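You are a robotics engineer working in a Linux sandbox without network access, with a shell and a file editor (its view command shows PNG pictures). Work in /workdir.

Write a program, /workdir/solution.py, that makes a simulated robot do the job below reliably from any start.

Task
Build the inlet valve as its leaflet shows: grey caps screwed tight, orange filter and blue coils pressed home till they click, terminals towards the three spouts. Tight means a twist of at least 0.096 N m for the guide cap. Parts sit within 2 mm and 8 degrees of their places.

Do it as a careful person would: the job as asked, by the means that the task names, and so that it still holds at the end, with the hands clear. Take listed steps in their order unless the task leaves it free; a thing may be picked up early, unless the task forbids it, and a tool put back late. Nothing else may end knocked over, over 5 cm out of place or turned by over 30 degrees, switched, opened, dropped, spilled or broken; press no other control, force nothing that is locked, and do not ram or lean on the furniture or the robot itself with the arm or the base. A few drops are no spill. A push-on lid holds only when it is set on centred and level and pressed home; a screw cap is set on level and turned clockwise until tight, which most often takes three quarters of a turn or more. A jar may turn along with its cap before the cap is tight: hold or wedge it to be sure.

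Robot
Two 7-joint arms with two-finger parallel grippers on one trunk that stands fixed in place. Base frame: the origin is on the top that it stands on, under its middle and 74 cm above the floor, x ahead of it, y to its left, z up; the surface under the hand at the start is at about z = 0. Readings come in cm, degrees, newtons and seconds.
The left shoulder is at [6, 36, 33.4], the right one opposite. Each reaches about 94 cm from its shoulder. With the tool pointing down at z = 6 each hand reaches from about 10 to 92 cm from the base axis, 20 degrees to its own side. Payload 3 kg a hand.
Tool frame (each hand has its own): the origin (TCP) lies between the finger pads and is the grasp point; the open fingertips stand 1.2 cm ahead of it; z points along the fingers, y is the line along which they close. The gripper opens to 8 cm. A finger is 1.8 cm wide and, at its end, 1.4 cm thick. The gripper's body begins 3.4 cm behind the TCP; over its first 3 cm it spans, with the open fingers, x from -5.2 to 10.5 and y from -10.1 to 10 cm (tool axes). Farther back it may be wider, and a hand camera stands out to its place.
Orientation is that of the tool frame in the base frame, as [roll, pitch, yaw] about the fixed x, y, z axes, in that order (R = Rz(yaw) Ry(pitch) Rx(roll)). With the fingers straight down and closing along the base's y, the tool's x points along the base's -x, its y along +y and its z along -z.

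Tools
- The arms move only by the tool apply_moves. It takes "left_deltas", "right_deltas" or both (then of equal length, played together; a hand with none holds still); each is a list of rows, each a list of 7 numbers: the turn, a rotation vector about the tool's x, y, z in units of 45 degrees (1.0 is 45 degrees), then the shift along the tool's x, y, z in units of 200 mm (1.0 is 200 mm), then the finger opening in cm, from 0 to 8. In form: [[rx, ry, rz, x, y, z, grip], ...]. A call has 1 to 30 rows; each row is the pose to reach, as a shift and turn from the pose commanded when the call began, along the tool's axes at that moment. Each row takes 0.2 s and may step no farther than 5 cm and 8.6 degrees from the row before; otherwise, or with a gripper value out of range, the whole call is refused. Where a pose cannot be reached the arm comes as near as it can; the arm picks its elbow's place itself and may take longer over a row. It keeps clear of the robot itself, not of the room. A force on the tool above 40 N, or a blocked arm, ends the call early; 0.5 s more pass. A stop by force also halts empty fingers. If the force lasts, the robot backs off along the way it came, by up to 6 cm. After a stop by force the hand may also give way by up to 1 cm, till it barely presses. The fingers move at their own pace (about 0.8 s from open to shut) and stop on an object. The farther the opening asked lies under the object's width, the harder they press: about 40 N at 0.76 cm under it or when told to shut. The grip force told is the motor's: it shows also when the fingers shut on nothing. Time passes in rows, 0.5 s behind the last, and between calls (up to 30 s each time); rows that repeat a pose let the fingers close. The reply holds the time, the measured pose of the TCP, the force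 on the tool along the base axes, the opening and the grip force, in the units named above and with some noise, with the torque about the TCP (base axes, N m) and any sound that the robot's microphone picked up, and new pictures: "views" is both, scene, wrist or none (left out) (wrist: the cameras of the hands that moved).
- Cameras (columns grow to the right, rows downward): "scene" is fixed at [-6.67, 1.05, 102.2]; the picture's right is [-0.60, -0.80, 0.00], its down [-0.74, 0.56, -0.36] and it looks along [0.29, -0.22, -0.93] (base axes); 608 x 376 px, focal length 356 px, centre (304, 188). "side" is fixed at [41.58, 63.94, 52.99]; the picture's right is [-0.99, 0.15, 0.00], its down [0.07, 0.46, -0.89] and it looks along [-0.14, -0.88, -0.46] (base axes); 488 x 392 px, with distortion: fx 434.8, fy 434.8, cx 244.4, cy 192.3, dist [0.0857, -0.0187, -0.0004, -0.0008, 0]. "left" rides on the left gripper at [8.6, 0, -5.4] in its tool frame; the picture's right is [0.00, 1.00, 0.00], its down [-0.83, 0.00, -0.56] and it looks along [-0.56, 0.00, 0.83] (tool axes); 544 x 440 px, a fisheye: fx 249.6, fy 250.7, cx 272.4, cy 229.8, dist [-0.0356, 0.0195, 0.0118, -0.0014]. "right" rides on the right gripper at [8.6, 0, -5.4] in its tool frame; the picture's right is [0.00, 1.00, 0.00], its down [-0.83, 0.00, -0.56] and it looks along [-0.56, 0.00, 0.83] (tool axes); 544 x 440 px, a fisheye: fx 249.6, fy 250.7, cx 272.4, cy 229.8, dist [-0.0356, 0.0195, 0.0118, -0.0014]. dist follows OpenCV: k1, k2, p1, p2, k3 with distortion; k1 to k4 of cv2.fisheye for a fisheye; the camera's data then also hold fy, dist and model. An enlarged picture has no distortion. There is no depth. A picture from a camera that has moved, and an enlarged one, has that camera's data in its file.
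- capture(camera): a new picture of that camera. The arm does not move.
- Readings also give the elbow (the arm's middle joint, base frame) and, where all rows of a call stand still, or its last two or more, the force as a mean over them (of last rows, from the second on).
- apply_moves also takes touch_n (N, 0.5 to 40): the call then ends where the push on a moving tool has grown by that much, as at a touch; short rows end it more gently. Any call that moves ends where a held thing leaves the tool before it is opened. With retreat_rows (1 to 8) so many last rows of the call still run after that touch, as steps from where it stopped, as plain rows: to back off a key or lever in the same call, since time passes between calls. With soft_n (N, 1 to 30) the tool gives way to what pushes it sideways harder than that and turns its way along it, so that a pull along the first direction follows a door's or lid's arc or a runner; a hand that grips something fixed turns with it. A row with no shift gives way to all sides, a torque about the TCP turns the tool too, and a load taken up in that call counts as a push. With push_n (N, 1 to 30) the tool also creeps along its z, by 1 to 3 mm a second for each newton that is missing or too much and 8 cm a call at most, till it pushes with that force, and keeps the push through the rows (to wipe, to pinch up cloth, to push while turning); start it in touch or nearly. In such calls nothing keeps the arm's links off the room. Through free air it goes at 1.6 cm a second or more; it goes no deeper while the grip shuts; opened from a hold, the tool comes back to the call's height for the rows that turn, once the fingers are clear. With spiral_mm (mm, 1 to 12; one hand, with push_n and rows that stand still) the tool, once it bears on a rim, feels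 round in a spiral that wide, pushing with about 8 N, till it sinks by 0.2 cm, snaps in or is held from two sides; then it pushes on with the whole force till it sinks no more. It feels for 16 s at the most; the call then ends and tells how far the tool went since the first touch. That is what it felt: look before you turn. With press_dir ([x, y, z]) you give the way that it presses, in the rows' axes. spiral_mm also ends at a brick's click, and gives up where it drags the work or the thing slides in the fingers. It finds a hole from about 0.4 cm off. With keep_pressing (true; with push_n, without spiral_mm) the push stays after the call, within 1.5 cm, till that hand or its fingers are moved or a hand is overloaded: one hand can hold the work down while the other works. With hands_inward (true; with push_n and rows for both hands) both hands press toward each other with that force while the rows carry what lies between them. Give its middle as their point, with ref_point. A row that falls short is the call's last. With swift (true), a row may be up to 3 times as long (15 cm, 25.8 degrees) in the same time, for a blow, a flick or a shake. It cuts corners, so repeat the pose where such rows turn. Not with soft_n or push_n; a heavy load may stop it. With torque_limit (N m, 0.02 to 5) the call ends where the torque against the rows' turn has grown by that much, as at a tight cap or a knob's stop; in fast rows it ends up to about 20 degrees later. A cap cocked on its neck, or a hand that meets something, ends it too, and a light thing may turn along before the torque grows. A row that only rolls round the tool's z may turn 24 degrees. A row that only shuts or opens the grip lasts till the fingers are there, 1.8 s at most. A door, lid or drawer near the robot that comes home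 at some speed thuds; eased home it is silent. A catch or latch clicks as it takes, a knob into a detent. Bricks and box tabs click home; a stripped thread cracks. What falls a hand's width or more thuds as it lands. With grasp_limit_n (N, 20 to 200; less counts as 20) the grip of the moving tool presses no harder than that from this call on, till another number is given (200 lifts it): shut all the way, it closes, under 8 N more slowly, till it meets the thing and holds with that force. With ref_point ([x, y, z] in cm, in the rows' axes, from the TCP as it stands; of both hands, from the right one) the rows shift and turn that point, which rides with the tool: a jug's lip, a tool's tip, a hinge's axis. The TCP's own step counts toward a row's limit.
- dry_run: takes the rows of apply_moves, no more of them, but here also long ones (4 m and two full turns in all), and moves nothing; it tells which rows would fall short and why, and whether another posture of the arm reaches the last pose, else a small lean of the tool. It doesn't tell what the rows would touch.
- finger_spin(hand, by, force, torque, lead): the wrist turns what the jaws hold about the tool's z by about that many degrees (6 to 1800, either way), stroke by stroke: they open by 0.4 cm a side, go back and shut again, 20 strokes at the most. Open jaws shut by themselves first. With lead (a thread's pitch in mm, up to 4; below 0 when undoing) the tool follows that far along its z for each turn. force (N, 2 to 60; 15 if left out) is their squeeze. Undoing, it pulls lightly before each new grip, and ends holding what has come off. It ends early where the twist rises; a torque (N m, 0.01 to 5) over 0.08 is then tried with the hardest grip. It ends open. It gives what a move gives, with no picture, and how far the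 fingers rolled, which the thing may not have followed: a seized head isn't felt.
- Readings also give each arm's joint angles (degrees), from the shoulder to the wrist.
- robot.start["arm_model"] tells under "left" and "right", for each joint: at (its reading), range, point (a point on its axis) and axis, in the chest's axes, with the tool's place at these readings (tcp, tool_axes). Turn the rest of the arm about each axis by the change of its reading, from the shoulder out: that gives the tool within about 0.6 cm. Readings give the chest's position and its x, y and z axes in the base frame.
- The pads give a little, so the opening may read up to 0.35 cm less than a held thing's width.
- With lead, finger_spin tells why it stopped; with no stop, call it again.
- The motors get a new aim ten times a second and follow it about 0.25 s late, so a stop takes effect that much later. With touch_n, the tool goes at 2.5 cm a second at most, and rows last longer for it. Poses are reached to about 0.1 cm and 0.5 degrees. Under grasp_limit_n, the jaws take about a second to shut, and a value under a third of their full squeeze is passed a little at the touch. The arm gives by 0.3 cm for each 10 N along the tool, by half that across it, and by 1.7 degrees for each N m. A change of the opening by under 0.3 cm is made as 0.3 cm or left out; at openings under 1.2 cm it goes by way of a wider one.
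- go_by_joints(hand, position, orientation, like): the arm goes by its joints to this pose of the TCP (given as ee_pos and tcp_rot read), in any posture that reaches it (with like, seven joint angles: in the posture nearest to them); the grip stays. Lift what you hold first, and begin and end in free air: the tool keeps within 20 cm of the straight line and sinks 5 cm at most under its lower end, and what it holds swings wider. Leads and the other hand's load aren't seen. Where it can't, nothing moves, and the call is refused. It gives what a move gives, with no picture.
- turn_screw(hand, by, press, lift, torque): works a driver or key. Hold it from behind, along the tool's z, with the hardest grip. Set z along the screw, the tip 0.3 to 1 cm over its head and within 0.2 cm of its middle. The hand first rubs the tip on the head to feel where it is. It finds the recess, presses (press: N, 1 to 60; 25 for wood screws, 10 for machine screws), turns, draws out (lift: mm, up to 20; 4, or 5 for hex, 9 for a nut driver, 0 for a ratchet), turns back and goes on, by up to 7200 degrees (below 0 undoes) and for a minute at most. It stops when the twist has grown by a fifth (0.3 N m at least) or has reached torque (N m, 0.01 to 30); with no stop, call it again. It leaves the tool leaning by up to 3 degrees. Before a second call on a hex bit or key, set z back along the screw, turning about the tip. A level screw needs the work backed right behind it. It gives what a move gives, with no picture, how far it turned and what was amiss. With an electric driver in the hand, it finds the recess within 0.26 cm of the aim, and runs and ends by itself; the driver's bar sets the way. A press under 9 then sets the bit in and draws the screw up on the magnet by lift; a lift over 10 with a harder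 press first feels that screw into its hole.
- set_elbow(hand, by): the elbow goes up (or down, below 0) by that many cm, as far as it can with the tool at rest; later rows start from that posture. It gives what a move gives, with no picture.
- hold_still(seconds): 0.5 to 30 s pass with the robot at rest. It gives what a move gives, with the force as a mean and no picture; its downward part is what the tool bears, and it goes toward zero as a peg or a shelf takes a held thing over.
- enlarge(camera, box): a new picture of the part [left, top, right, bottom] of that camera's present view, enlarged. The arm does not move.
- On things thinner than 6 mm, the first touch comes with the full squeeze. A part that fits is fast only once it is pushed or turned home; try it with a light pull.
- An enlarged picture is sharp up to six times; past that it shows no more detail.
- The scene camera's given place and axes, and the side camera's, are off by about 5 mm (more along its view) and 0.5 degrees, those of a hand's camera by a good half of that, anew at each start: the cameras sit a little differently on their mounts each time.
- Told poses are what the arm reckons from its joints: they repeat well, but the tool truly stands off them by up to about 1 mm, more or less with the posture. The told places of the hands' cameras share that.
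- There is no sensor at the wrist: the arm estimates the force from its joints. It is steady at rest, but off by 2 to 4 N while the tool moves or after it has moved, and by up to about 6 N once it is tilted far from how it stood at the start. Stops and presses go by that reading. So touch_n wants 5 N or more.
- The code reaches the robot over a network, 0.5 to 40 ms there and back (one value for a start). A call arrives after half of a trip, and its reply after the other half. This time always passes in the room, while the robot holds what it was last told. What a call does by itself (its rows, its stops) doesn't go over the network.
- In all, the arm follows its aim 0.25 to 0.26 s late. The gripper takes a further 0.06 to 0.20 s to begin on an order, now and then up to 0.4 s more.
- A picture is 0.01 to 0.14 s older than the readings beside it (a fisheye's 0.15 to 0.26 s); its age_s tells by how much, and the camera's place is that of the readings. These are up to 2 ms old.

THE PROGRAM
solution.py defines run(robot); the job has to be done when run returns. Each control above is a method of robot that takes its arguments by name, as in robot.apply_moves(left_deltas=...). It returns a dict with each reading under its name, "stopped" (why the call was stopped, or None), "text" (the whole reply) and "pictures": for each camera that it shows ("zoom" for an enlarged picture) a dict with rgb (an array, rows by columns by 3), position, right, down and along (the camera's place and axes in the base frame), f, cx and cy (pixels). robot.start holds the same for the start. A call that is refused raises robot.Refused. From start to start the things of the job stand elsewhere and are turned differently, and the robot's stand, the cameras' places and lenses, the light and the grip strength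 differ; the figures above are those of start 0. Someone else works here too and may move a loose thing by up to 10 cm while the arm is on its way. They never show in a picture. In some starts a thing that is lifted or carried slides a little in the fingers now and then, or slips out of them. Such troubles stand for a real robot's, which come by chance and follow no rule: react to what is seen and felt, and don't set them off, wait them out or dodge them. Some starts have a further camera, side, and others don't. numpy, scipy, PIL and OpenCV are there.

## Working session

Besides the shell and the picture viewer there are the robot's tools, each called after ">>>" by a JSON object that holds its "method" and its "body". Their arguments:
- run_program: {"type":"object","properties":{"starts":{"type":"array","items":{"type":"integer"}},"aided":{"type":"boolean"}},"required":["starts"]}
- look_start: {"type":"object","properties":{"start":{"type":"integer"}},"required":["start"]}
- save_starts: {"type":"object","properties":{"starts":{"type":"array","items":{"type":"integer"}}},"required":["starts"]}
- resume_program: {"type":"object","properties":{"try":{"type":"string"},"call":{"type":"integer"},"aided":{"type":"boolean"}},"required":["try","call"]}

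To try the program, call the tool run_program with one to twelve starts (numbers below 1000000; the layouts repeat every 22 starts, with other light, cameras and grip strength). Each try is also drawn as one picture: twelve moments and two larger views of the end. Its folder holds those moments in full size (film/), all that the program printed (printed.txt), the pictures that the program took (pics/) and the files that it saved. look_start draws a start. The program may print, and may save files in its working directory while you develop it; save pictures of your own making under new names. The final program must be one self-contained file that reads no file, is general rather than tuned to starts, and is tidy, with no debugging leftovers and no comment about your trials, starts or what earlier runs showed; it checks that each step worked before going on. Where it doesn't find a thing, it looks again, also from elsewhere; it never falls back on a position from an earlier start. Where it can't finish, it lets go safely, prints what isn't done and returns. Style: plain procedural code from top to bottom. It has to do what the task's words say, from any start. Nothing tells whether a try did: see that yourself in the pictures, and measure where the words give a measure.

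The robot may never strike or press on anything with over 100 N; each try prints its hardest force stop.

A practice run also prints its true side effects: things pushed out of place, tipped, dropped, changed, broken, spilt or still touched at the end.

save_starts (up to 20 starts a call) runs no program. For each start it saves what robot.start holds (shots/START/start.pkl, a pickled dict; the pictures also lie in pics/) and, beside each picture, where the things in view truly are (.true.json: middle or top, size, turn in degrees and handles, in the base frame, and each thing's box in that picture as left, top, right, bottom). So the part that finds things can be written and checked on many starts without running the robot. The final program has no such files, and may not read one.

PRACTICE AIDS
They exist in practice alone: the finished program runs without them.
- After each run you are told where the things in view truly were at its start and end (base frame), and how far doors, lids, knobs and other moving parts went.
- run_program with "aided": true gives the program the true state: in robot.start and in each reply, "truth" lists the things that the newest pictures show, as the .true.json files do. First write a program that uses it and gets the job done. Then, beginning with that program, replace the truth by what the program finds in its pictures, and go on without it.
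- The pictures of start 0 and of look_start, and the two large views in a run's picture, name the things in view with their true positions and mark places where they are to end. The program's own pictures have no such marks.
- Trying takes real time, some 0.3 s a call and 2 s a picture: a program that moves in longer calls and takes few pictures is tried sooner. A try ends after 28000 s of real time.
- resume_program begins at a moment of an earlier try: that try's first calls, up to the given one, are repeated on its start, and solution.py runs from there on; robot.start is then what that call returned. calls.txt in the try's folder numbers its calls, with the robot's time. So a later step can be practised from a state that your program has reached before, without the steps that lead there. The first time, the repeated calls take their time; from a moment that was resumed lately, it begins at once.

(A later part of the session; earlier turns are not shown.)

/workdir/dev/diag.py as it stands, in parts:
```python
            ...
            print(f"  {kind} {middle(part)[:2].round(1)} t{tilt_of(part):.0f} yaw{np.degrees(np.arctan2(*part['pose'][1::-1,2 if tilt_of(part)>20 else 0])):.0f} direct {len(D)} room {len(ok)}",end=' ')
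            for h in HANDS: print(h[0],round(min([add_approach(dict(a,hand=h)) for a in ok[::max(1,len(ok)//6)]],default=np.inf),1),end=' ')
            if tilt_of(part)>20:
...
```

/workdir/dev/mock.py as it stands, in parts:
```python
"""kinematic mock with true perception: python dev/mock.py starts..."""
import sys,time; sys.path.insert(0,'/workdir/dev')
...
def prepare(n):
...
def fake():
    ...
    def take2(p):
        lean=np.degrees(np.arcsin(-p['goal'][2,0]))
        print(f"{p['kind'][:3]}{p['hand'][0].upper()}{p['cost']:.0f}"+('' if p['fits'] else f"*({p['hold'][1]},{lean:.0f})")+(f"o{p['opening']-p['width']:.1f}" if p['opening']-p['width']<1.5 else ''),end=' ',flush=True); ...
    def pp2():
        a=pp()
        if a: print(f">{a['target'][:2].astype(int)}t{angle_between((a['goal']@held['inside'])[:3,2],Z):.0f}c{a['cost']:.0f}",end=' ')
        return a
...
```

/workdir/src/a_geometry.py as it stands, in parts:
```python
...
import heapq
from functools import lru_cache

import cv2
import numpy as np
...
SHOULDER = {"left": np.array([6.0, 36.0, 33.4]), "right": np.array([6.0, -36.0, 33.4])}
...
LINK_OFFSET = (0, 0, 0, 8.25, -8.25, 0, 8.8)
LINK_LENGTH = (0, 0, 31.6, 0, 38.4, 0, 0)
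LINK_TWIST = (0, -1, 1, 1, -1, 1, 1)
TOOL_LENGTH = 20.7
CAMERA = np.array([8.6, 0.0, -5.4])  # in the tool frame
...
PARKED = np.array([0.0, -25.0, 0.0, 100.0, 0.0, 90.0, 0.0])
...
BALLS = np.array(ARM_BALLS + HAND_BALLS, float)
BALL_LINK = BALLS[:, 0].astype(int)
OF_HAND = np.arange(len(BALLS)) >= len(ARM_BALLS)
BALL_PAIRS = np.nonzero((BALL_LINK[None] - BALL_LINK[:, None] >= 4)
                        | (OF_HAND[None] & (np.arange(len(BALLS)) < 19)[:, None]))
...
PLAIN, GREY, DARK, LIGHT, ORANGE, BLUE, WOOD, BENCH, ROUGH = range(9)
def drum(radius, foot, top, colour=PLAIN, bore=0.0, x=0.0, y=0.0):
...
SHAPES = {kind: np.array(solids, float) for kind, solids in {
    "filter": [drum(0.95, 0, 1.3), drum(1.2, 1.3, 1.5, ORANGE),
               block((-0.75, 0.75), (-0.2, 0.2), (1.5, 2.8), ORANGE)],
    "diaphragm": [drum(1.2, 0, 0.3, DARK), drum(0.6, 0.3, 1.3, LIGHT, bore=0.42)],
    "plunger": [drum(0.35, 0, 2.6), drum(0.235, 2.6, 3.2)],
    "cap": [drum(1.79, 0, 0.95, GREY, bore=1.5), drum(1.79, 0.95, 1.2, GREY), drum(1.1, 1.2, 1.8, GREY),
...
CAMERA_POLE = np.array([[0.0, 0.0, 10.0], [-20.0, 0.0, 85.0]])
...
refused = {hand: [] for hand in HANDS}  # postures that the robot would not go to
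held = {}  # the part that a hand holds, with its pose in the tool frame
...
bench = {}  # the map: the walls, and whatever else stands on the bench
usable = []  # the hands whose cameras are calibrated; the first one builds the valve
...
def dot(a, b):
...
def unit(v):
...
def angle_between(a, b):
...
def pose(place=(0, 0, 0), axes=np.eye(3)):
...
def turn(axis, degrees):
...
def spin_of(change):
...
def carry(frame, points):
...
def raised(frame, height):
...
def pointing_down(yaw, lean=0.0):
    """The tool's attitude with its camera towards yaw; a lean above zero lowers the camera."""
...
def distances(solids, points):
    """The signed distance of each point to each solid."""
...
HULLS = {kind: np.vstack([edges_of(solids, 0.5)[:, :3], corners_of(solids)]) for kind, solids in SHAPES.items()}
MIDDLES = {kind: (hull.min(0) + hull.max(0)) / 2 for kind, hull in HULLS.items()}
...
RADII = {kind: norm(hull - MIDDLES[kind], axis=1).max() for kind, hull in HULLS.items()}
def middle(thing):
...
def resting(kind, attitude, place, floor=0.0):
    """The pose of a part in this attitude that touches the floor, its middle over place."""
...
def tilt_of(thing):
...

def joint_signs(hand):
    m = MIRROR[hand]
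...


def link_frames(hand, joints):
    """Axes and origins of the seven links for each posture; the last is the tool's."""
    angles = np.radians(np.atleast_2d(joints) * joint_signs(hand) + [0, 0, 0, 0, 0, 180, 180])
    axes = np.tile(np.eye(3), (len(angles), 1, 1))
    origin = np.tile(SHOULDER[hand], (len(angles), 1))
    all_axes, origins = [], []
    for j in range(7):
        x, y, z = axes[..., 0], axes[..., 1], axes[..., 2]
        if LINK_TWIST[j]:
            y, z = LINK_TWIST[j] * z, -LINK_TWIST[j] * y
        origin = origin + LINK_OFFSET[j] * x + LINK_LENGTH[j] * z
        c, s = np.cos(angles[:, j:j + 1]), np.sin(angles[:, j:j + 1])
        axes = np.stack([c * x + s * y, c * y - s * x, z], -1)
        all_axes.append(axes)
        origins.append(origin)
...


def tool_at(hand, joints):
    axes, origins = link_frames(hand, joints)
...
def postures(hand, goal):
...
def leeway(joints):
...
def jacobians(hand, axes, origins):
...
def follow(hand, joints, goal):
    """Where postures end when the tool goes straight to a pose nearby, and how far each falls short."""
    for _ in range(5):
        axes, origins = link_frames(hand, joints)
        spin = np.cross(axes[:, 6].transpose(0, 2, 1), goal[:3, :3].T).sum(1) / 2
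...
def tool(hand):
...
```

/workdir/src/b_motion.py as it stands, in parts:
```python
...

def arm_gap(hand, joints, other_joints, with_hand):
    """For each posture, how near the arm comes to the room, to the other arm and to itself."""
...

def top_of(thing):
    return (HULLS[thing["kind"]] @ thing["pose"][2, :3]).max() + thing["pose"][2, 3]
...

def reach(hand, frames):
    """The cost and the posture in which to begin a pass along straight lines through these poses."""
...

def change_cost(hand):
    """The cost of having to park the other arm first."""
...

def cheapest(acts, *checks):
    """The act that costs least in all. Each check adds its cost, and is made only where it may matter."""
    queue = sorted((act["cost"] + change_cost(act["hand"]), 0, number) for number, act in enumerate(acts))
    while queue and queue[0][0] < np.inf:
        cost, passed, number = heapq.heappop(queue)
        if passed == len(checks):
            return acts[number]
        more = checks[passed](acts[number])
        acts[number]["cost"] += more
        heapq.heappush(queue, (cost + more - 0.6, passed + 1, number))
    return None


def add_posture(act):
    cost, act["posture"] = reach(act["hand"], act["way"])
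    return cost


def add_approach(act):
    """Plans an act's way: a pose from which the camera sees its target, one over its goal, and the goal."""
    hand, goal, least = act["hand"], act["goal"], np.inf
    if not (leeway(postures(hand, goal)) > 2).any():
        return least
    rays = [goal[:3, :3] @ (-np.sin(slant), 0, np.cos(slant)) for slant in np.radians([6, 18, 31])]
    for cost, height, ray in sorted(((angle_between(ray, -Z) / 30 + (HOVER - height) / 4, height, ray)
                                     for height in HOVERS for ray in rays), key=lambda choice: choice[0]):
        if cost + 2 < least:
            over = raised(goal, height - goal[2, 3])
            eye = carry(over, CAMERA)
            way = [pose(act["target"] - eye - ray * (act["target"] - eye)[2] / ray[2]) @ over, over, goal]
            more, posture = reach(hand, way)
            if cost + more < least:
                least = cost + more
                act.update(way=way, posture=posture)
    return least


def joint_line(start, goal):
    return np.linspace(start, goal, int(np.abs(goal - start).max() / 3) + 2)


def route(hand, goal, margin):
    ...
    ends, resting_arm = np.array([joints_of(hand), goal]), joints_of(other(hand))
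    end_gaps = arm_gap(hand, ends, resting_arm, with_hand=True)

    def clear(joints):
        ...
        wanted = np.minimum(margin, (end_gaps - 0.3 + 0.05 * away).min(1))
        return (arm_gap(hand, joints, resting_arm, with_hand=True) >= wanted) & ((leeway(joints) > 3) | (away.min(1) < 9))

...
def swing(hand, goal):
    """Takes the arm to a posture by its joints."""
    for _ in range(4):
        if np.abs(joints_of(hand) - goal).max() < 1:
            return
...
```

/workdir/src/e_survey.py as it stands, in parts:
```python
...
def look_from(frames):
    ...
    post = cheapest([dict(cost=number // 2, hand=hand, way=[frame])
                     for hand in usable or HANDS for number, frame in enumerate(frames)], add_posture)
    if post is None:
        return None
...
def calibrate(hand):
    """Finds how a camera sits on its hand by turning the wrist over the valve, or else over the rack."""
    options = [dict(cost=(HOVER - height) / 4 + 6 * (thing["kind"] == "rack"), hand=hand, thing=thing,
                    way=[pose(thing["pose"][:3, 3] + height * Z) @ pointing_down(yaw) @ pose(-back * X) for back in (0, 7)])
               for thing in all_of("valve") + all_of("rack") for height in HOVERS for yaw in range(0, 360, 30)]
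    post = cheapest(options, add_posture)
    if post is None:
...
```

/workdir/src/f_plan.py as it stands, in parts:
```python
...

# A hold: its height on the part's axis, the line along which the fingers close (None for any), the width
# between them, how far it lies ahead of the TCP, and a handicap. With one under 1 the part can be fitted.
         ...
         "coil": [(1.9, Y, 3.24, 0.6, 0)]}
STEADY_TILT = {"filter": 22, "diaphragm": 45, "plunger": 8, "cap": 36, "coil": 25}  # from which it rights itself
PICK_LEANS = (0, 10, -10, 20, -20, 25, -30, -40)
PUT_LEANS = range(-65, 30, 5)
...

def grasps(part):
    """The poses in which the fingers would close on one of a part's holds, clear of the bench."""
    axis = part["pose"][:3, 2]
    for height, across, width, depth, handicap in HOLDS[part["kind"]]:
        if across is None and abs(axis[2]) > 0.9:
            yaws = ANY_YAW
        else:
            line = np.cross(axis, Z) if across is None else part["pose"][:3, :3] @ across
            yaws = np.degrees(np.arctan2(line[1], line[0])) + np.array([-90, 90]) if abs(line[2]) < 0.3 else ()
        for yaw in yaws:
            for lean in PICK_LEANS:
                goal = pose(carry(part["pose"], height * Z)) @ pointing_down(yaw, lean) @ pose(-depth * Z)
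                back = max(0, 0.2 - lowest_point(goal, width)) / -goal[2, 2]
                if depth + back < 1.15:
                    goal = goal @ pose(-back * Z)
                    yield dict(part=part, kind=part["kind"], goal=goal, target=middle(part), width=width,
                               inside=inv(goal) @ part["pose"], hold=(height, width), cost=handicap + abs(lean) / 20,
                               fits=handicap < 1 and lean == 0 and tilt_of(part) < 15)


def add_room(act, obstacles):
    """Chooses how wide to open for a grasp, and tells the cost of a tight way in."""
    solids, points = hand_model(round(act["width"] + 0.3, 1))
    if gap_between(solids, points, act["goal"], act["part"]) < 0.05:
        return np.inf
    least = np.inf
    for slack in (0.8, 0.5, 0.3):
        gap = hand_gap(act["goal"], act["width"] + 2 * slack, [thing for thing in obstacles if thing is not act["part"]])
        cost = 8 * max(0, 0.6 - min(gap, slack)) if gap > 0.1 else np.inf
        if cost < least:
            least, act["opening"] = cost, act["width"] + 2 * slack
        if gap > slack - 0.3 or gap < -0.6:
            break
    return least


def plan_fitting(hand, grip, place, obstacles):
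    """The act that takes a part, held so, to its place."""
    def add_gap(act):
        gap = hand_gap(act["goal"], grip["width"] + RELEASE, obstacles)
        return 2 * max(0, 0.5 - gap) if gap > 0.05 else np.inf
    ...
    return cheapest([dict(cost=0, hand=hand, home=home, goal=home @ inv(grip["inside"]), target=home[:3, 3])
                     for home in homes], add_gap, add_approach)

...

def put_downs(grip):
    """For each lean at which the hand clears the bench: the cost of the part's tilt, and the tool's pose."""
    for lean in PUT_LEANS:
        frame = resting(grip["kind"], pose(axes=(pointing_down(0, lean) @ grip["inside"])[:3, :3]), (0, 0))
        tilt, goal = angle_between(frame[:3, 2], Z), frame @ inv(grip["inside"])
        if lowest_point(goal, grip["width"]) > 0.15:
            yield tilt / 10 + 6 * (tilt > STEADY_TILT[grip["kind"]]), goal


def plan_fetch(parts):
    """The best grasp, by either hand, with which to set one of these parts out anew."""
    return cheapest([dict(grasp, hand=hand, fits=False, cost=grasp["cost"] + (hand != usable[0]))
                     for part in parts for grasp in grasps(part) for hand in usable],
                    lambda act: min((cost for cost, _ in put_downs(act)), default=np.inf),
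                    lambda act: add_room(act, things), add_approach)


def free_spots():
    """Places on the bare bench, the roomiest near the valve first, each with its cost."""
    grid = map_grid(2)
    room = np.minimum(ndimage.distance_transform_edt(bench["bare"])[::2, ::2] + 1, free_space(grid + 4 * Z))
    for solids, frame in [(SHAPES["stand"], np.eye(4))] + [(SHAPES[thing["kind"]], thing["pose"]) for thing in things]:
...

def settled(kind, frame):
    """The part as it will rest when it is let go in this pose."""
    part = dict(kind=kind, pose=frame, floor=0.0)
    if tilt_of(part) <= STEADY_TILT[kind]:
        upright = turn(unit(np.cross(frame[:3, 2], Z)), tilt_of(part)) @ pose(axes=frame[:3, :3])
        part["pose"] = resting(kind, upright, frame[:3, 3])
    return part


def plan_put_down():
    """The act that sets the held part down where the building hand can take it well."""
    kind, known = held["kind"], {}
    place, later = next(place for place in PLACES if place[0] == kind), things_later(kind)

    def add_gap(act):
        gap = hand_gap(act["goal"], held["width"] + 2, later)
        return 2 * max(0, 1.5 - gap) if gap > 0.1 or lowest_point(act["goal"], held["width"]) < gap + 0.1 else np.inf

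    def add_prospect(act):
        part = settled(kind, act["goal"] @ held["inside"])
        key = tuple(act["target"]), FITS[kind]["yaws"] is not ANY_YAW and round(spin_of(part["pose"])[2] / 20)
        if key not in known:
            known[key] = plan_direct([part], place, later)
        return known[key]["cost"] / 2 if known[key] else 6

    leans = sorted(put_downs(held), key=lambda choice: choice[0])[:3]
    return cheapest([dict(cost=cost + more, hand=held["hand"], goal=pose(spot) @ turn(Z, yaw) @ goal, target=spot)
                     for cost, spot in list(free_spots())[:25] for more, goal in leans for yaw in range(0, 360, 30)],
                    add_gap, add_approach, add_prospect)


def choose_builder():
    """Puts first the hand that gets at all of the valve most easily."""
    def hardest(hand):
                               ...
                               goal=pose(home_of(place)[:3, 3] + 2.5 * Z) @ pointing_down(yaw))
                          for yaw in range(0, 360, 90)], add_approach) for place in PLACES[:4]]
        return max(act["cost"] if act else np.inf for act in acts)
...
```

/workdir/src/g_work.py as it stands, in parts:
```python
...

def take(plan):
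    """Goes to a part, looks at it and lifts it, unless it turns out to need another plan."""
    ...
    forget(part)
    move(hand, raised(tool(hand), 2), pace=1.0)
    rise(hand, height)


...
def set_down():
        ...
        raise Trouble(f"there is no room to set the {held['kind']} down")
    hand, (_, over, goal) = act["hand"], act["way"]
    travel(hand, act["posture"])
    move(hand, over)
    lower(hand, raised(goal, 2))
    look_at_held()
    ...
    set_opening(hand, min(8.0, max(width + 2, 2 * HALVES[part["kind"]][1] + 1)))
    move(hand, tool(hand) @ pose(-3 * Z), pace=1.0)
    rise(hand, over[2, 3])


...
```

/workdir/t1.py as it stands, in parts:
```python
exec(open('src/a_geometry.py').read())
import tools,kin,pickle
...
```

```bash
cd /workdir && python - <<'E'
def sub(f,a,b):
    s=open(f).read(); assert s.count(a)==1,(f,a,s.count(a)); open(f,'w').write(s.replace(a,b))
def between(f,a,b,new):
    s=open(f).read(); i=s.index(a); j=s.index(b,i) if b else len(s); open(f,'w').write(s[:i]+new+s[j:])
f='src/a_geometry.py'
between(f,'def link_frames','def tool_at','''def link_frames(hand, joints):
    """Axes and origins of the seven links for each posture; the last is the tool's."""
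    angles = np.radians(np.atleast_2d(joints) * joint_signs(hand) + [0, 0, 0, 0, 0, 180, 180])
    turns = np.zeros((len(angles), 7, 4, 4)) + np.eye(4)
    turns[..., 0, 0] = turns[..., 1, 1] = np.cos(angles)
    turns[..., 1, 0], turns[..., 0, 1] = np.sin(angles), -np.sin(angles)
    frames = LINKS @ turns
    for j in range(1, 7):
        frames[:, j] = frames[:, j - 1] @ frames[:, j]
    frames[:, 6, :, 3] += TOOL_LENGTH * frames[:, 6, :, 2]
    return frames[..., :3, :3], frames[..., :3, 3] + SHOULDER[hand]


''')
sub(f,'''def joint_signs(hand):''','''LINKS = np.array([pose(offset * X) @ turn(X, 90 * twist) @ pose(length * Z)
                  for offset, twist, length in zip(LINK_OFFSET, LINK_TWIST, LINK_LENGTH)])


def joint_signs(hand):''')
sub(f,'for _ in range(5):\n        axes, origins = link_frames','for _ in range(4):\n        axes, origins = link_frames')
f='src/b_motion.py'
between(f,'def arm_gap','def top_of','''def arm_gaps(hand, joints, other_joints, swinging):
    """For each posture: how near the arm comes to the room and to the robot, and how near the hand to the room.

    A swing by the joints has to keep farther from the other arm than a glide.
    """
    centres, radii = balls_at(hand, joints), BALLS[:, 4]
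    first, second = BALL_PAIRS
    own = norm(centres[:, first] - centres[:, second], axis=-1) - radii[first] - radii[second]
    partner = cdist(centres.reshape(-1, 3), balls_at(other(hand), other_joints)[0]) - radii
    pole = CAMERA_POLE[1] - CAMERA_POLE[0]
    along = np.clip(dot(centres - CAMERA_POLE[0], pole) / dot(pole, pole), 0, 1)
    fixed = np.minimum(partner.min(-1).reshape(centres.shape[:2]) - (4 if swinging else 0.5),
                       norm(centres - CAMERA_POLE[0] - along[..., None] * pole, axis=-1) - 5.5) - radii
    drums = [drum(RADII[thing["kind"]], 0, top_of(thing), PLAIN, 0, *middle(thing)[:2]) for thing in things]
    room, low = np.minimum(free_space(centres), centres[..., 2]), (centres[..., 2] < 24) & (BALL_LINK >= 2)
    room[low] = np.minimum(room[low], distances(np.vstack([SHAPES["stand"]] + drums), centres[low]).min(-1))
    room = room - radii
    gaps = [own.min(1) + 0.5, fixed.min(1), room[:, (BALL_LINK >= 2) & ~OF_HAND].min(1)]
    gaps += [np.abs(np.atleast_2d(joints) - posture)[:, :6].max(1) / 4 - 2 for posture in refused[hand] if swinging]
    return np.min(gaps, 0), room[:, OF_HAND].min(1)


''')
between(f,'def reach(hand','def change_cost','''def reach(hand, way):
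    """The cost and the posture in which to begin a pass along straight lines through these poses.

    The hand's own room at the last of several poses is left to a closer check.
    """
    joints = postures(hand, way[0])
    joints = joints[(leeway(joints) > 4) & (joints[:, 3] < 163)]
    passed = [joints[::1 + len(joints) // 30]]
    for start, goal in zip(way, way[1:]):
        joints, good = passed[-1], np.ones(len(passed[-1]), bool)
        for frame in steps_between(start, goal, 8, 25):
            joints, short = follow(hand, joints, frame)
            good &= (short < 0.05) & (leeway(joints) > 1.5)
        passed = [joints[good] for joints in passed + [joints]]
    if not len(passed[0]):
        return np.inf, None
    passed = np.array(passed)
    arm, own = np.moveaxis([arm_gaps(hand, joints, PARKED, swinging=k == 0) for k, joints in enumerate(passed)], 1, 0)
    agility = np.linalg.svd(jacobians(hand, *link_frames(hand, passed.reshape(-1, 7))), compute_uv=False)[:, -1]
    cost = (np.abs(passed[0] - joints_of(hand)).max(1) / 120 + np.maximum(0, 5 - arm.min(0)) ** 2 / 5
            + np.maximum(0, 15 - leeway(passed).min(0)) ** 2 / 60 + np.maximum(0, passed[0, :, 3] - 158) / 3
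            + np.maximum(0, 7 - agility.reshape(len(passed), -1).min(0)) ** 2 / 5)
    cost[(arm.min(0) < 0.6) | (own[:max(1, len(way) - 1)].min(0) < 0.6)] = np.inf
    return cost.min(), passed[0, cost.argmin()]


''')
between(f,'def cheapest','def joint_line','''def cheapest(acts, *checks):
    """The act that costs about the least. Each check adds its cost, and is made only where it may matter."""
    queue = sorted((act["cost"] + change_cost(act["hand"]), 0, number * 0.618 % 1, number) for number, act in enumerate(acts))
    best, worth_trying = None, np.inf
    while queue and queue[0][0] < worth_trying:
        cost, passed, order, number = heapq.heappop(queue)
        more = checks[passed](acts[number])
        acts[number]["cost"] += more
        worth_trying -= 0.05
        if passed + 1 < len(checks):
            heapq.heappush(queue, (cost + more - 0.5, passed + 1, order, number))
        elif cost + more < np.inf and (best is None or cost + more < best[0]):
            best = cost + more, acts[number]
            worth_trying = min(worth_trying, cost + more - 0.5)
    return best and best[1]


def add_way(act, ways):
    """Gives an act the best of these ways, each with its cost, and the posture to begin it in."""
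    least = np.inf
    if (leeway(postures(act["hand"], ways[0][1][-1])) > 1.5).any():
        for cost, way in sorted(ways, key=lambda choice: choice[0]):
            more, posture = reach(act["hand"], way) if cost + 2 < least else (np.inf, None)
            if cost + more < least:
                least = cost + more
                act.update(way=way, posture=posture)
    return least


def add_descent(act):
    """Plans the way down to a goal on the bench; near a shoulder the hand may have to glide in from outside."""
    goal = act["goal"]
    outward = min(((goal[:3, 3] - shoulder) * (1, 1, 0) for shoulder in SHOULDER.values()), key=norm)
    ways = [((HOVER - height) / 3, [raised(goal, height - goal[2, 3]), goal]) for height in (*HOVERS, 9)]
    if norm(outward) < 30:
        ways += [(cost + 1.5, [pose(9 * unit(outward)) @ way[0], *way]) for cost, way in ways]
    return add_way(act, ways)


def add_sighting(act):
    """Plans the way down to a goal on the valve, by a pose from which the camera sees the target steeply."""
    goal, ways = act["goal"], []
    for height in HOVERS:
        over = raised(goal, height - goal[2, 3])
        sight = act["target"] - carry(over, CAMERA)
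        for slant in np.radians([6, 18, 31]):
            ray = goal[:3, :3] @ (-np.sin(slant), 0, np.cos(slant))
            ways.append((2 * slant + (HOVER - height) / 4, [pose(sight - ray * sight[2] / ray[2]) @ over, over, goal]))
    return add_way(act, ways)


''')
sub(f,'end_gaps = arm_gap(hand, ends, resting_arm, with_hand=True)','end_gaps = np.minimum(*arm_gaps(hand, ends, resting_arm, swinging=True))')
sub(f,'''        return (arm_gap(hand, joints, resting_arm, with_hand=True) >= wanted) & ((leeway(joints) > 3) | (away.min(1) < 9))''','''        gaps = np.minimum(*arm_gaps(hand, joints, resting_arm, swinging=True))
        return (gaps >= wanted) & ((leeway(joints) > 3) | (away.min(1) < 9))''')
f='src/e_survey.py'
sub(f,'''for number, frame in enumerate(frames)], add_posture)''','''for number, frame in enumerate(frames)],
                    lambda act: add_way(act, [(0, act["way"])]))''')
sub(f,'''thing=thing,
                    way=[pose(thing["pose"][:3, 3] + height * Z) @ pointing_down(yaw) @ pose(-back * X) for back in (0, 7)])''','''thing=thing,
                    way=[pose(thing["pose"][:3, 3] + height * Z) @ pointing_down(yaw) @ pose(-back * X) for back in (0, 7, 0)])''')
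sub(f,'cheapest(options, add_posture)','cheapest(options, lambda act: add_way(act, [(0, act["way"])]))')
f='src/f_plan.py'
between(f,'# A hold:','STEADY_TILT','''# A hold: its place on the part, the line along which the fingers close (None for any), the width between
# them, how far it lies ahead of the TCP, and a handicap. With one under 1 the part can be fitted.
HOLDS = {"filter": [((0, 0, 2.45), Y, 0.4, 0.5, 0), ((0, 0, 2.45), X, 1.5, 0.5, 0.9), ((0, 0, 1.4), None, 2.4, 0.5, 1)],
         "diaphragm": [((0, 0, 1.0), None, 1.2, 0.9, 0), ((0, 0, 0.15), None, 2.4, 0.6, 2)],
         "plunger": [((0, 0, 2.1), None, 0.7, 0.5, 0)],
         "cap": [((0, 0, 3.25), None, 1.15, 0.5, 0), ((0, 0, 0.6), None, 3.58, 0.6, 2)],
         "coil": [((0, 0, 1.9), Y, 3.24, 0.6, 0), ((0.25, 0, 2.2), X, 3.3, 0.97, 3)]}
''')
between(f,'def grasps','def plan_fitting','''def grasps(part):
    """The poses in which the fingers would close on one of a part's holds, clear of the bench.

    Fingers that come askew to a lying cap's tube turn it into line as they close.
    """
    kind, axis = part["kind"], part["pose"][:3, 2]
    for number, (spot, across, width, depth, handicap) in enumerate(HOLDS[kind]):
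        line = np.cross(axis, Z) if across is None else part["pose"][:3, :3] @ across
        yaws = np.degrees(np.arctan2(line[1], line[0])) + np.array([-90, 90]) if abs(line[2]) < 0.3 else ()
        skews = (0, -20, 20, -40, 40) if (kind, number) == ("cap", 0) else (0,)
        if across is None and abs(axis[2]) > 0.9:
            yaws, skews = ANY_YAW, (0,)
        centre = pose(carry(part["pose"], spot))
        for yaw, skew, lean in product(yaws, skews, PICK_LEANS):
            square = centre @ pointing_down(yaw, lean) @ pose(-depth * Z)
            back = max(0, 0.2 - lowest_point(square, width)) / -square[2, 2]
            if depth + back < 1.15:
                square = square @ pose(-back * Z)
                yield dict(part=part, kind=kind, hold=number, width=width, inside=inv(square) @ part["pose"],
                           goal=centre @ turn(Z, skew) @ inv(centre) @ square, span=width + abs(skew) / 22,
                           cost=handicap + abs(lean) / 20 + abs(skew) / 10,
                           fits=handicap < 1 and lean == 0 and tilt_of(part) < 15)


def add_room(act, obstacles):
    """Chooses how wide to open for a grasp, and tells the cost of a tight way in."""
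    kind, goal, others = act["kind"], act["goal"], [thing for thing in obstacles if thing is not act["part"]]
    gripped = dict(kind=kind, pose=goal @ act["inside"])
    if gap_between(*hand_model(round(act["width"] + 0.3, 1)), goal, gripped) < 0.05 or (act["span"] > act["width"] and any(
            gap_between(SHAPES[kind], HULLS[kind], gripped["pose"], thing) < 0 for thing in others)):
        return np.inf
    least = np.inf
    for slack in (0.8, 0.5, 0.3):
        opening = act["span"] + 2 * slack
        gap = min(hand_gap(goal, opening, others), gap_between(*hand_model(round(opening, 1)), goal, act["part"]) + 0.05)
        cost = 8 * max(0, 0.6 - min(gap, slack)) if gap > 0.1 else np.inf
        if cost < least:
            least, act["opening"] = cost, opening
        if gap > slack - 0.3 or gap < -0.6:
            break
    return least


''')
s=open(f).read()
s=s.replace('for home in homes], add_gap, add_approach)','for home in homes], add_gap, add_sighting)').replace('range(0, 360, 90)], add_approach)','range(0, 360, 90)], add_sighting)').replace('add_approach','add_descent')
open(f,'w').write(s)
between(f,'def put_downs','def free_spots','''def put_downs(grip):
    """The best ways to stand a part up that is held so, or else to lay it down: cost and tool pose."""
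    kind, choices = grip["kind"], []
    for lean in PUT_LEANS:
        frame = resting(kind, pose(axes=(pointing_down(0, lean) @ grip["inside"])[:3, :3]), (0, 0))
        tilt, goal = angle_between(frame[:3, 2], Z), frame @ inv(grip["inside"])
        if lowest_point(goal, grip["width"]) > 0.15:
            lying = 10 + abs(tilt - LYING_TILT[kind]) / 10
            choices.append((abs(lean) / 40 + (tilt / 10 if tilt <= STEADY_TILT[kind] else lying), goal))
    return sorted(choices, key=lambda choice: choice[0])[:4]


def plan_fetch(parts):
    """The best grasp, by either hand, with which to set one of these parts out anew."""
    return cheapest([dict(grasp, hand=hand, fits=False, cost=grasp["cost"] + (hand != usable[0]))
                     for part in parts for grasp in grasps(part) for hand in usable],
                    lambda act: min((cost for cost, _ in put_downs(act)), default=np.inf),
                    lambda act: add_room(act, things), add_descent)


''')
sub(f,'PICK_LEANS =','LYING_TILT = {"filter": 79, "diaphragm": 121, "plunger": 90, "cap": 110.5, "coil": 90}\nPICK_LEANS =')
between(f,'def settled','def choose_builder','''def settled(kind, frame):
    """The part as it will rest when it is let go in this pose."""
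    tilt = angle_between(frame[:3, 2], Z)
    fall = tilt if tilt <= STEADY_TILT[kind] else tilt - LYING_TILT[kind]
    attitude = turn(unit(np.cross(frame[:3, 2], Z)), fall) @ pose(axes=frame[:3, :3])
    return dict(kind=kind, pose=resting(kind, attitude, carry(frame, MIDDLES[kind] / 2)), floor=0.0)


def plan_put_down():
    """The act that sets the held part down where it can be taken well for its next step."""
    kind, known = held["kind"], {}
    place, later = next(place for place in PLACES if place[0] == kind), things_later(kind)

    def add_gap(act):
        gap = hand_gap(act["goal"], min(8, held["width"] + 2), later)
        return 2 * max(0, 1.5 - gap) if gap > 0.1 else np.inf

    def add_prospect(act):
        part = settled(kind, act["goal"] @ held["inside"])
        upright = tilt_of(part) < 1
        key = act["spot"], upright, not (upright and FITS[kind]["yaws"] is ANY_YAW) and act["yaw"]
        if key not in known:
            known[key] = plan_direct([part], place, later) if upright else plan_fetch([part])
        return known[key]["cost"] / 2 if known[key] else 10

    leans = put_downs(held)
    return cheapest([dict(cost=cost + more, hand=held["hand"], goal=pose(spot) @ turn(Z, yaw) @ goal, spot=tuple(spot), yaw=yaw)
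                     for cost, spot in islice(free_spots(), 30) for more, goal in leans for yaw in range(0, 360, 30)],
                    add_gap, add_descent, add_prospect)


''')
sub('src/a_geometry.py','from functools import lru_cache\n','from functools import lru_cache\nfrom itertools import islice, product\n')
f='src/g_work.py'
between(f,'def take(plan)','    soft = ','''def go_in(act):
    """Takes the hand along an act's way to the pose over its goal."""
    travel(act["hand"], act["posture"])
    for frame in act["way"][1:-1]:
        move(act["hand"], frame)


def go_out(act):
    """Lifts the hand, gently at first, and takes it back along the way by which it came."""
    hand = act["hand"]
    move(hand, raised(tool(hand), 2), pace=1.0)
    rise(hand, act["way"][-2][2, 3])
    for frame in act["way"][-3::-1]:
        move(hand, frame)


def take(plan):
    """Goes to a part, looks at it and lifts it, unless it turns out to need another plan."""
    hand, part = plan["hand"], plan["part"]
    set_opening(hand, plan["opening"])
    go_in(plan)
    look_at(hand, part)
    grasp = nearest([grasp for grasp in grasps(part) if grasp["hold"] == plan["hold"]], plan["goal"])
    if (grasp is None or norm(spin_of(inv(plan["goal"]) @ grasp["goal"])) > 20
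            or angle_between(grasp["inside"][:3, 2], plan["inside"][:3, 2]) > 20 or add_room(grasp, things) == np.inf):
        return
    goal = grasp["goal"]
    if grasp["opening"] != plan["opening"]:
        set_opening(hand, grasp["opening"])
    move(hand, raised(goal, tool(hand)[2, 3] - goal[2, 3]))
    lower(hand, raised(goal, 3))
    lower(hand, goal)
''')
sub(f,'''    move(hand, raised(tool(hand), 2), pace=1.0)
    rise(hand, height)
''','''    go_out(plan)
''')
sub(f,'''    hand, (_, over, goal) = act["hand"], act["way"]
    travel(hand, act["posture"])
    move(hand, over)
''','''    hand, goal = act["hand"], act["goal"]
    go_in(act)
''')
sub(f,'''    move(hand, tool(hand) @ pose(-3 * Z), pace=1.0)
    rise(hand, over[2, 3])
''','''    move(hand, tool(hand) @ pose(-2 * Z), pace=1.0)
    go_out(act)
''')
f='dev/mock.py'
sub(f,"a['target'][:2].astype(int)","np.array(a['spot'][:2]).astype(int)")
sub(f,'''f"*({p['hold'][1]},{lean:.0f})")''','''f"*({p['hold']},{lean:.0f}"+(f",s{(p['span']-p['width'])*22:.0f}" if p['span']>p['width'] else '')+')')+('' if p['way'][-2][2,3]>13 else f"h{p['way'][-2][2,3]:.0f}")+'E'*(len(p['way'])>2)''')
sub(f,"p['opening']-p['width']","p['opening']-p['span']") if 0 else None
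s=open('dev/diag.py').read().replace('add_approach','add_descent'); open('dev/diag.py','w').write(s)
E
export OMP_NUM_THREADS=1 OPENBLAS_NUM_THREADS=1; (timeout 550 python dev/mock.py 0 2 > /tmp/m0.txt 2>&1 & timeout 550 python dev/mock.py 1 3 > /tmp/m1.txt 2>&1; wait); cat /tmp/m0.txt /tmp/m1.txt | cut -c1-900; (python -c "
import sys; sys.path.insert(0,'dev')
from mock import *
for n in (4,5,6,7,8,9): prepare(n)" > /tmp/p0.txt 2>&1 & python -c "
import sys; sys.path.insert(0,'dev')
from mock import *
for n in (10,11,12,13,14,15): prepare(n)" > /tmp/p1.txt 2>&1 &) 
```

```text
# 0 left [ 26. -19.]: coiR10*(0,10)h9 >[39  6]t0c4 diaR5*(0,10) >[37 -2]t5c4 filR6*(2,-40) >[13 -8]t5c8 capL11*(0,-0) >[ 41 -24]t110c16 capL6*(0,10) >[15 -2]t106c17 capL5*(0,25) >[ 37 -44]t36c18 capL4*(0,-20) >[49 12]t0c5 capL12*(0,-0) >[27 -2]t110c17 capL7*(0,10) >[ 21 -40]t36c14 filL4 diaL2 diaL3 diaL5E pluL1 pluL1 pluL1 capL1 capL6h12 there is no way to take a cap
| legs 57 88s 9
# 2 left [ 31. -23.]: coiL2*(0,10) >[15 -2]t0c4 coiL3*(0,-0)E >[ 13 -10]t0c4 capL9*(0,10)E >[31 -8]t105c17 capL6*(0,20) >[ 21 -20]t36c11 capR9*(0,10) >[ 27 -40]t35c11 filL4 diaL2 diaL2 diaL2 pluL1 pluL1 pluL1 capL3 capL4 there is no way to take a cap
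| legs 44 43s 9
# 1 right [ 31. -44.]: diaL4*(0,-0)E >[ 43 -26]t0c4 filL3*(2,-0) >[ 33 -28]t0c6 diaR7*(0,10)h9 >[ 33 -62]t0c6 coiR4*(0,25) >[ 11 -64]t0c9 capR6*(0,25) >[ 17 -48]t25c16 capR8*(0,10)h9 >[ 27 -70]t0c4 coiL14*(1,-0)E >[ 27 -28]t0c14 coiL2*(0,-0) >[ 41 -20]t0c6 filR7E diaR5 diaR5 diaR3 pluR8h9 pluR8h9 pluR9h9 capR3 there is no way to take a cap
| legs 66 90s 8
# 3 left [ 31. -33.]: coiR2*(0,-0) >[ 37 -60]t0c12 coiR1*(0,-0) >[ 37 -60]t0c12 coiR1*(0,-0) >[ 37 -60]t0c12 coiR1*(0,-0) >[ 37 -60]t0c12 coiR1*(0,-0) >[ 37 -60]t0c12 coiR1*(0,-0) >[ 37 -60]t0c12 coiR1*(0,-0) >[ 37 -60]t0c12 coiR1*(0,-0) >[ 37 -60]t0c12 coiR1*(0,-0) >[ 37 -60]t0c12 coiR1*(0,-0) >[ 37 -60]t0c12 coiR1*(0,-0) >[ 37 -60]t0c12 coiR1*(0,-0) >[ 37 -60]t0c12 coiR1*(0,-0) >[ 37 -60]t0c12 coiR1*(0,-0) >[ 37 -60]t0c12 coiR1*(0,-0) >[ 37 -60]t0c12 coiR1*(0,-0) >[ 37 -60]t0c12 coiR1*(0,-0) >[ 37 -60]t0c12 coiR1*(0,-0) >[ 37 -60]t0c12 coiR1*(0,-0) >[ 37 -60]t0c12 coiR1*(0,-0) >[ 37 -60]t0c12 coiR1*(0,-0) >[ 37 -60]t0c12 coiR1*(0,-0) >[ 37 -60]t0c12 coiR1*(0,-0) >[ 37 -60]t0c12 coiR1*(0,-0) >[ 37 -60]t0c12 coiR1*(0,-0) >[ 37 -60]t0c12 coiR1*(0,-0) >[ 37 -60]t0c12 coiR1*(0,-0) >[ 37 -60]t0c12 coiR1*(0,-0) >[ 37 -60]t0c12 coiR1*(0,-0) >[ 37 -60]t0c12 coiR1*(0,-0) >[ 37 -60]t0c12 coiR1*(0
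```

```bash
cd /workdir && cat /tmp/p0.txt /tmp/p1.txt; grep -n -i -B1 -A8 "pinch" runs/01[356]_start0/solution.py | grep -v "^--" | tail -24 | cut -c1-220
```

```text
(no output)
```

```bash
cd /workdir && ls dev; pgrep -af "python -c" | head -3 | cut -c1-80; grep -n "1\.18" runs/01[3456]_start0/printed.txt | cut -c1-200 | head -5; tail -22 runs/016_start0/solution.py | cut -c1-240
```

```text
collect.py
diag.py
legs.py
lib.py
maps.py
mock.py
mock0.py
mounts.pkl
mounts2.pkl
stock0.pkl
stock1.pkl
stock10.pkl
stock2.pkl
stock3.pkl
stock4.pkl
why.py
runs/013_start0/printed.txt:29:still {} [ 35.82 -17.68   4.19] F [0.5, 0.8, -1.0] T [0.04, -0.16, 0.17] op 1.18 39.8 t 198.1 None []
runs/013_start0/printed.txt:30:move left [ 35.8 -17.7  12.2] err [0.06 0.01 0.02] [-0.3 -0.   0.4] q [ 65.2  27.9  -4.4 112.9   3.1  39.5  58.6] F [0.3, 1.1, -1.2] T [-0.01, -0.1, 0.12] op 1.18 39.6 t
runs/013_start0/printed.txt:33:move left [ 26.09 -13.33  12.5 ] err [ 0.01 -0.    0.01] [-0.   0.  -0.2] q [ 70.7  16.8  -2.8 131.    1.6  32.2  66.9] F [2.4, 0.1, 0.7] T [0.02, -0.04, 0.28] op 1.18 4
runs/013_start0/printed.txt:36:move left [ 26.09 -13.33   8.5 ] err [ 0.04 -0.17  1.77] [ 0.1 -0.  -0.2] q [ 70.5  19.9  -2.5 130.6   1.7  29.5  66.9] F [0.9, 0.1, 2.6] T [0.06, 0.0, 0.22] op 1.18 40.
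runs/013_start0/printed.txt:37:move left [ 26.09 -13.33   6.5 ] err [ 0.04 -0.16  3.76] [-0.   0.  -0.2] q [ 70.4  19.9  -2.4 130.6   1.7  29.5  66.9] F [2.0, -0.1, 3.1] T [0.05, 0.07, 0.17] op 1.18 4
S=np.array([26.093,-18.528,0])
def main(robot):
    h='left'
    move(h,pose(h)[0]+[0,0,7])
    t=truth('valve coil',[38.2,-33.8]); print(t)
    yaw=t['yaw']-90; e=np.array([np.cos(np.radians(yaw)),np.sin(np.radians(yaw))])
    pick(h,np.array(t['centre'][:2])-.7*e,yaw,2.4,5,3.5,1)
    I=S+[0,5.2,0]; R=down(180)
    go(h,I+[0,0,12.5],R,safe=12.5); settle(h,I+[0,0,10.6],R); inhand(h,3.5,2)
    move(h,I+[0,0,6.5],R,touch_n=8,step=.3); inhand(h,3.5,1)
    print(truth('valve coil',I[:2]))
    for n in (10,15,20,28):
        r=still(h,6,push_n=n); print(r['text'][-200:] if 'heard' in r['text'] else '', r.keys() if n==10 else '')
    print(truth('valve coil',I[:2]))
    move(h,pose(h)[0]+[0,0,.3],R); move(h,pose(h)[0]+[0,0,.5],R,touch_n=5,step=.1)
    move(h,grip=5,hold=3); move(h,I+[0,0,12],R); time.sleep(.6); zoom(h,I+[0,0,6],3.5); print(truth('valve coil',I[:2]))
    I=S+[0,-5.2,0]
    pick(h,I[:2],180,6.2,2.5,3,1,shut=0,grasp_limit_n=20)
    go(h,np.array([36,0,2.8]),down(180)); move(h,[36,0,2.4],touch_n=5,step=.1); move(h,grip=2.5,hold=3); move(h,[36,0,9]); print(truth('valve plunger',[36,0])); time.sleep(.6); zoom(h,[36,0,1],3)
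    pick(h,I[:2],180,5.05,2.5,2,1,shut=1.0); print(truth('valve diaphragm',I[:2]))
    go(h,np.array([36,5,2.5]),down(180)); move(h,[36,5,1.5],touch_n=5,step=.1); move(h,grip=2.5,hold=3); move(h,[36,5,6]); t=truth('valve diaphragm',[36,5]); print(t)
    pick(h,t['centre'][:2],180,1.9,2.5,2,1,shut=0,grasp_limit_n=20)
```

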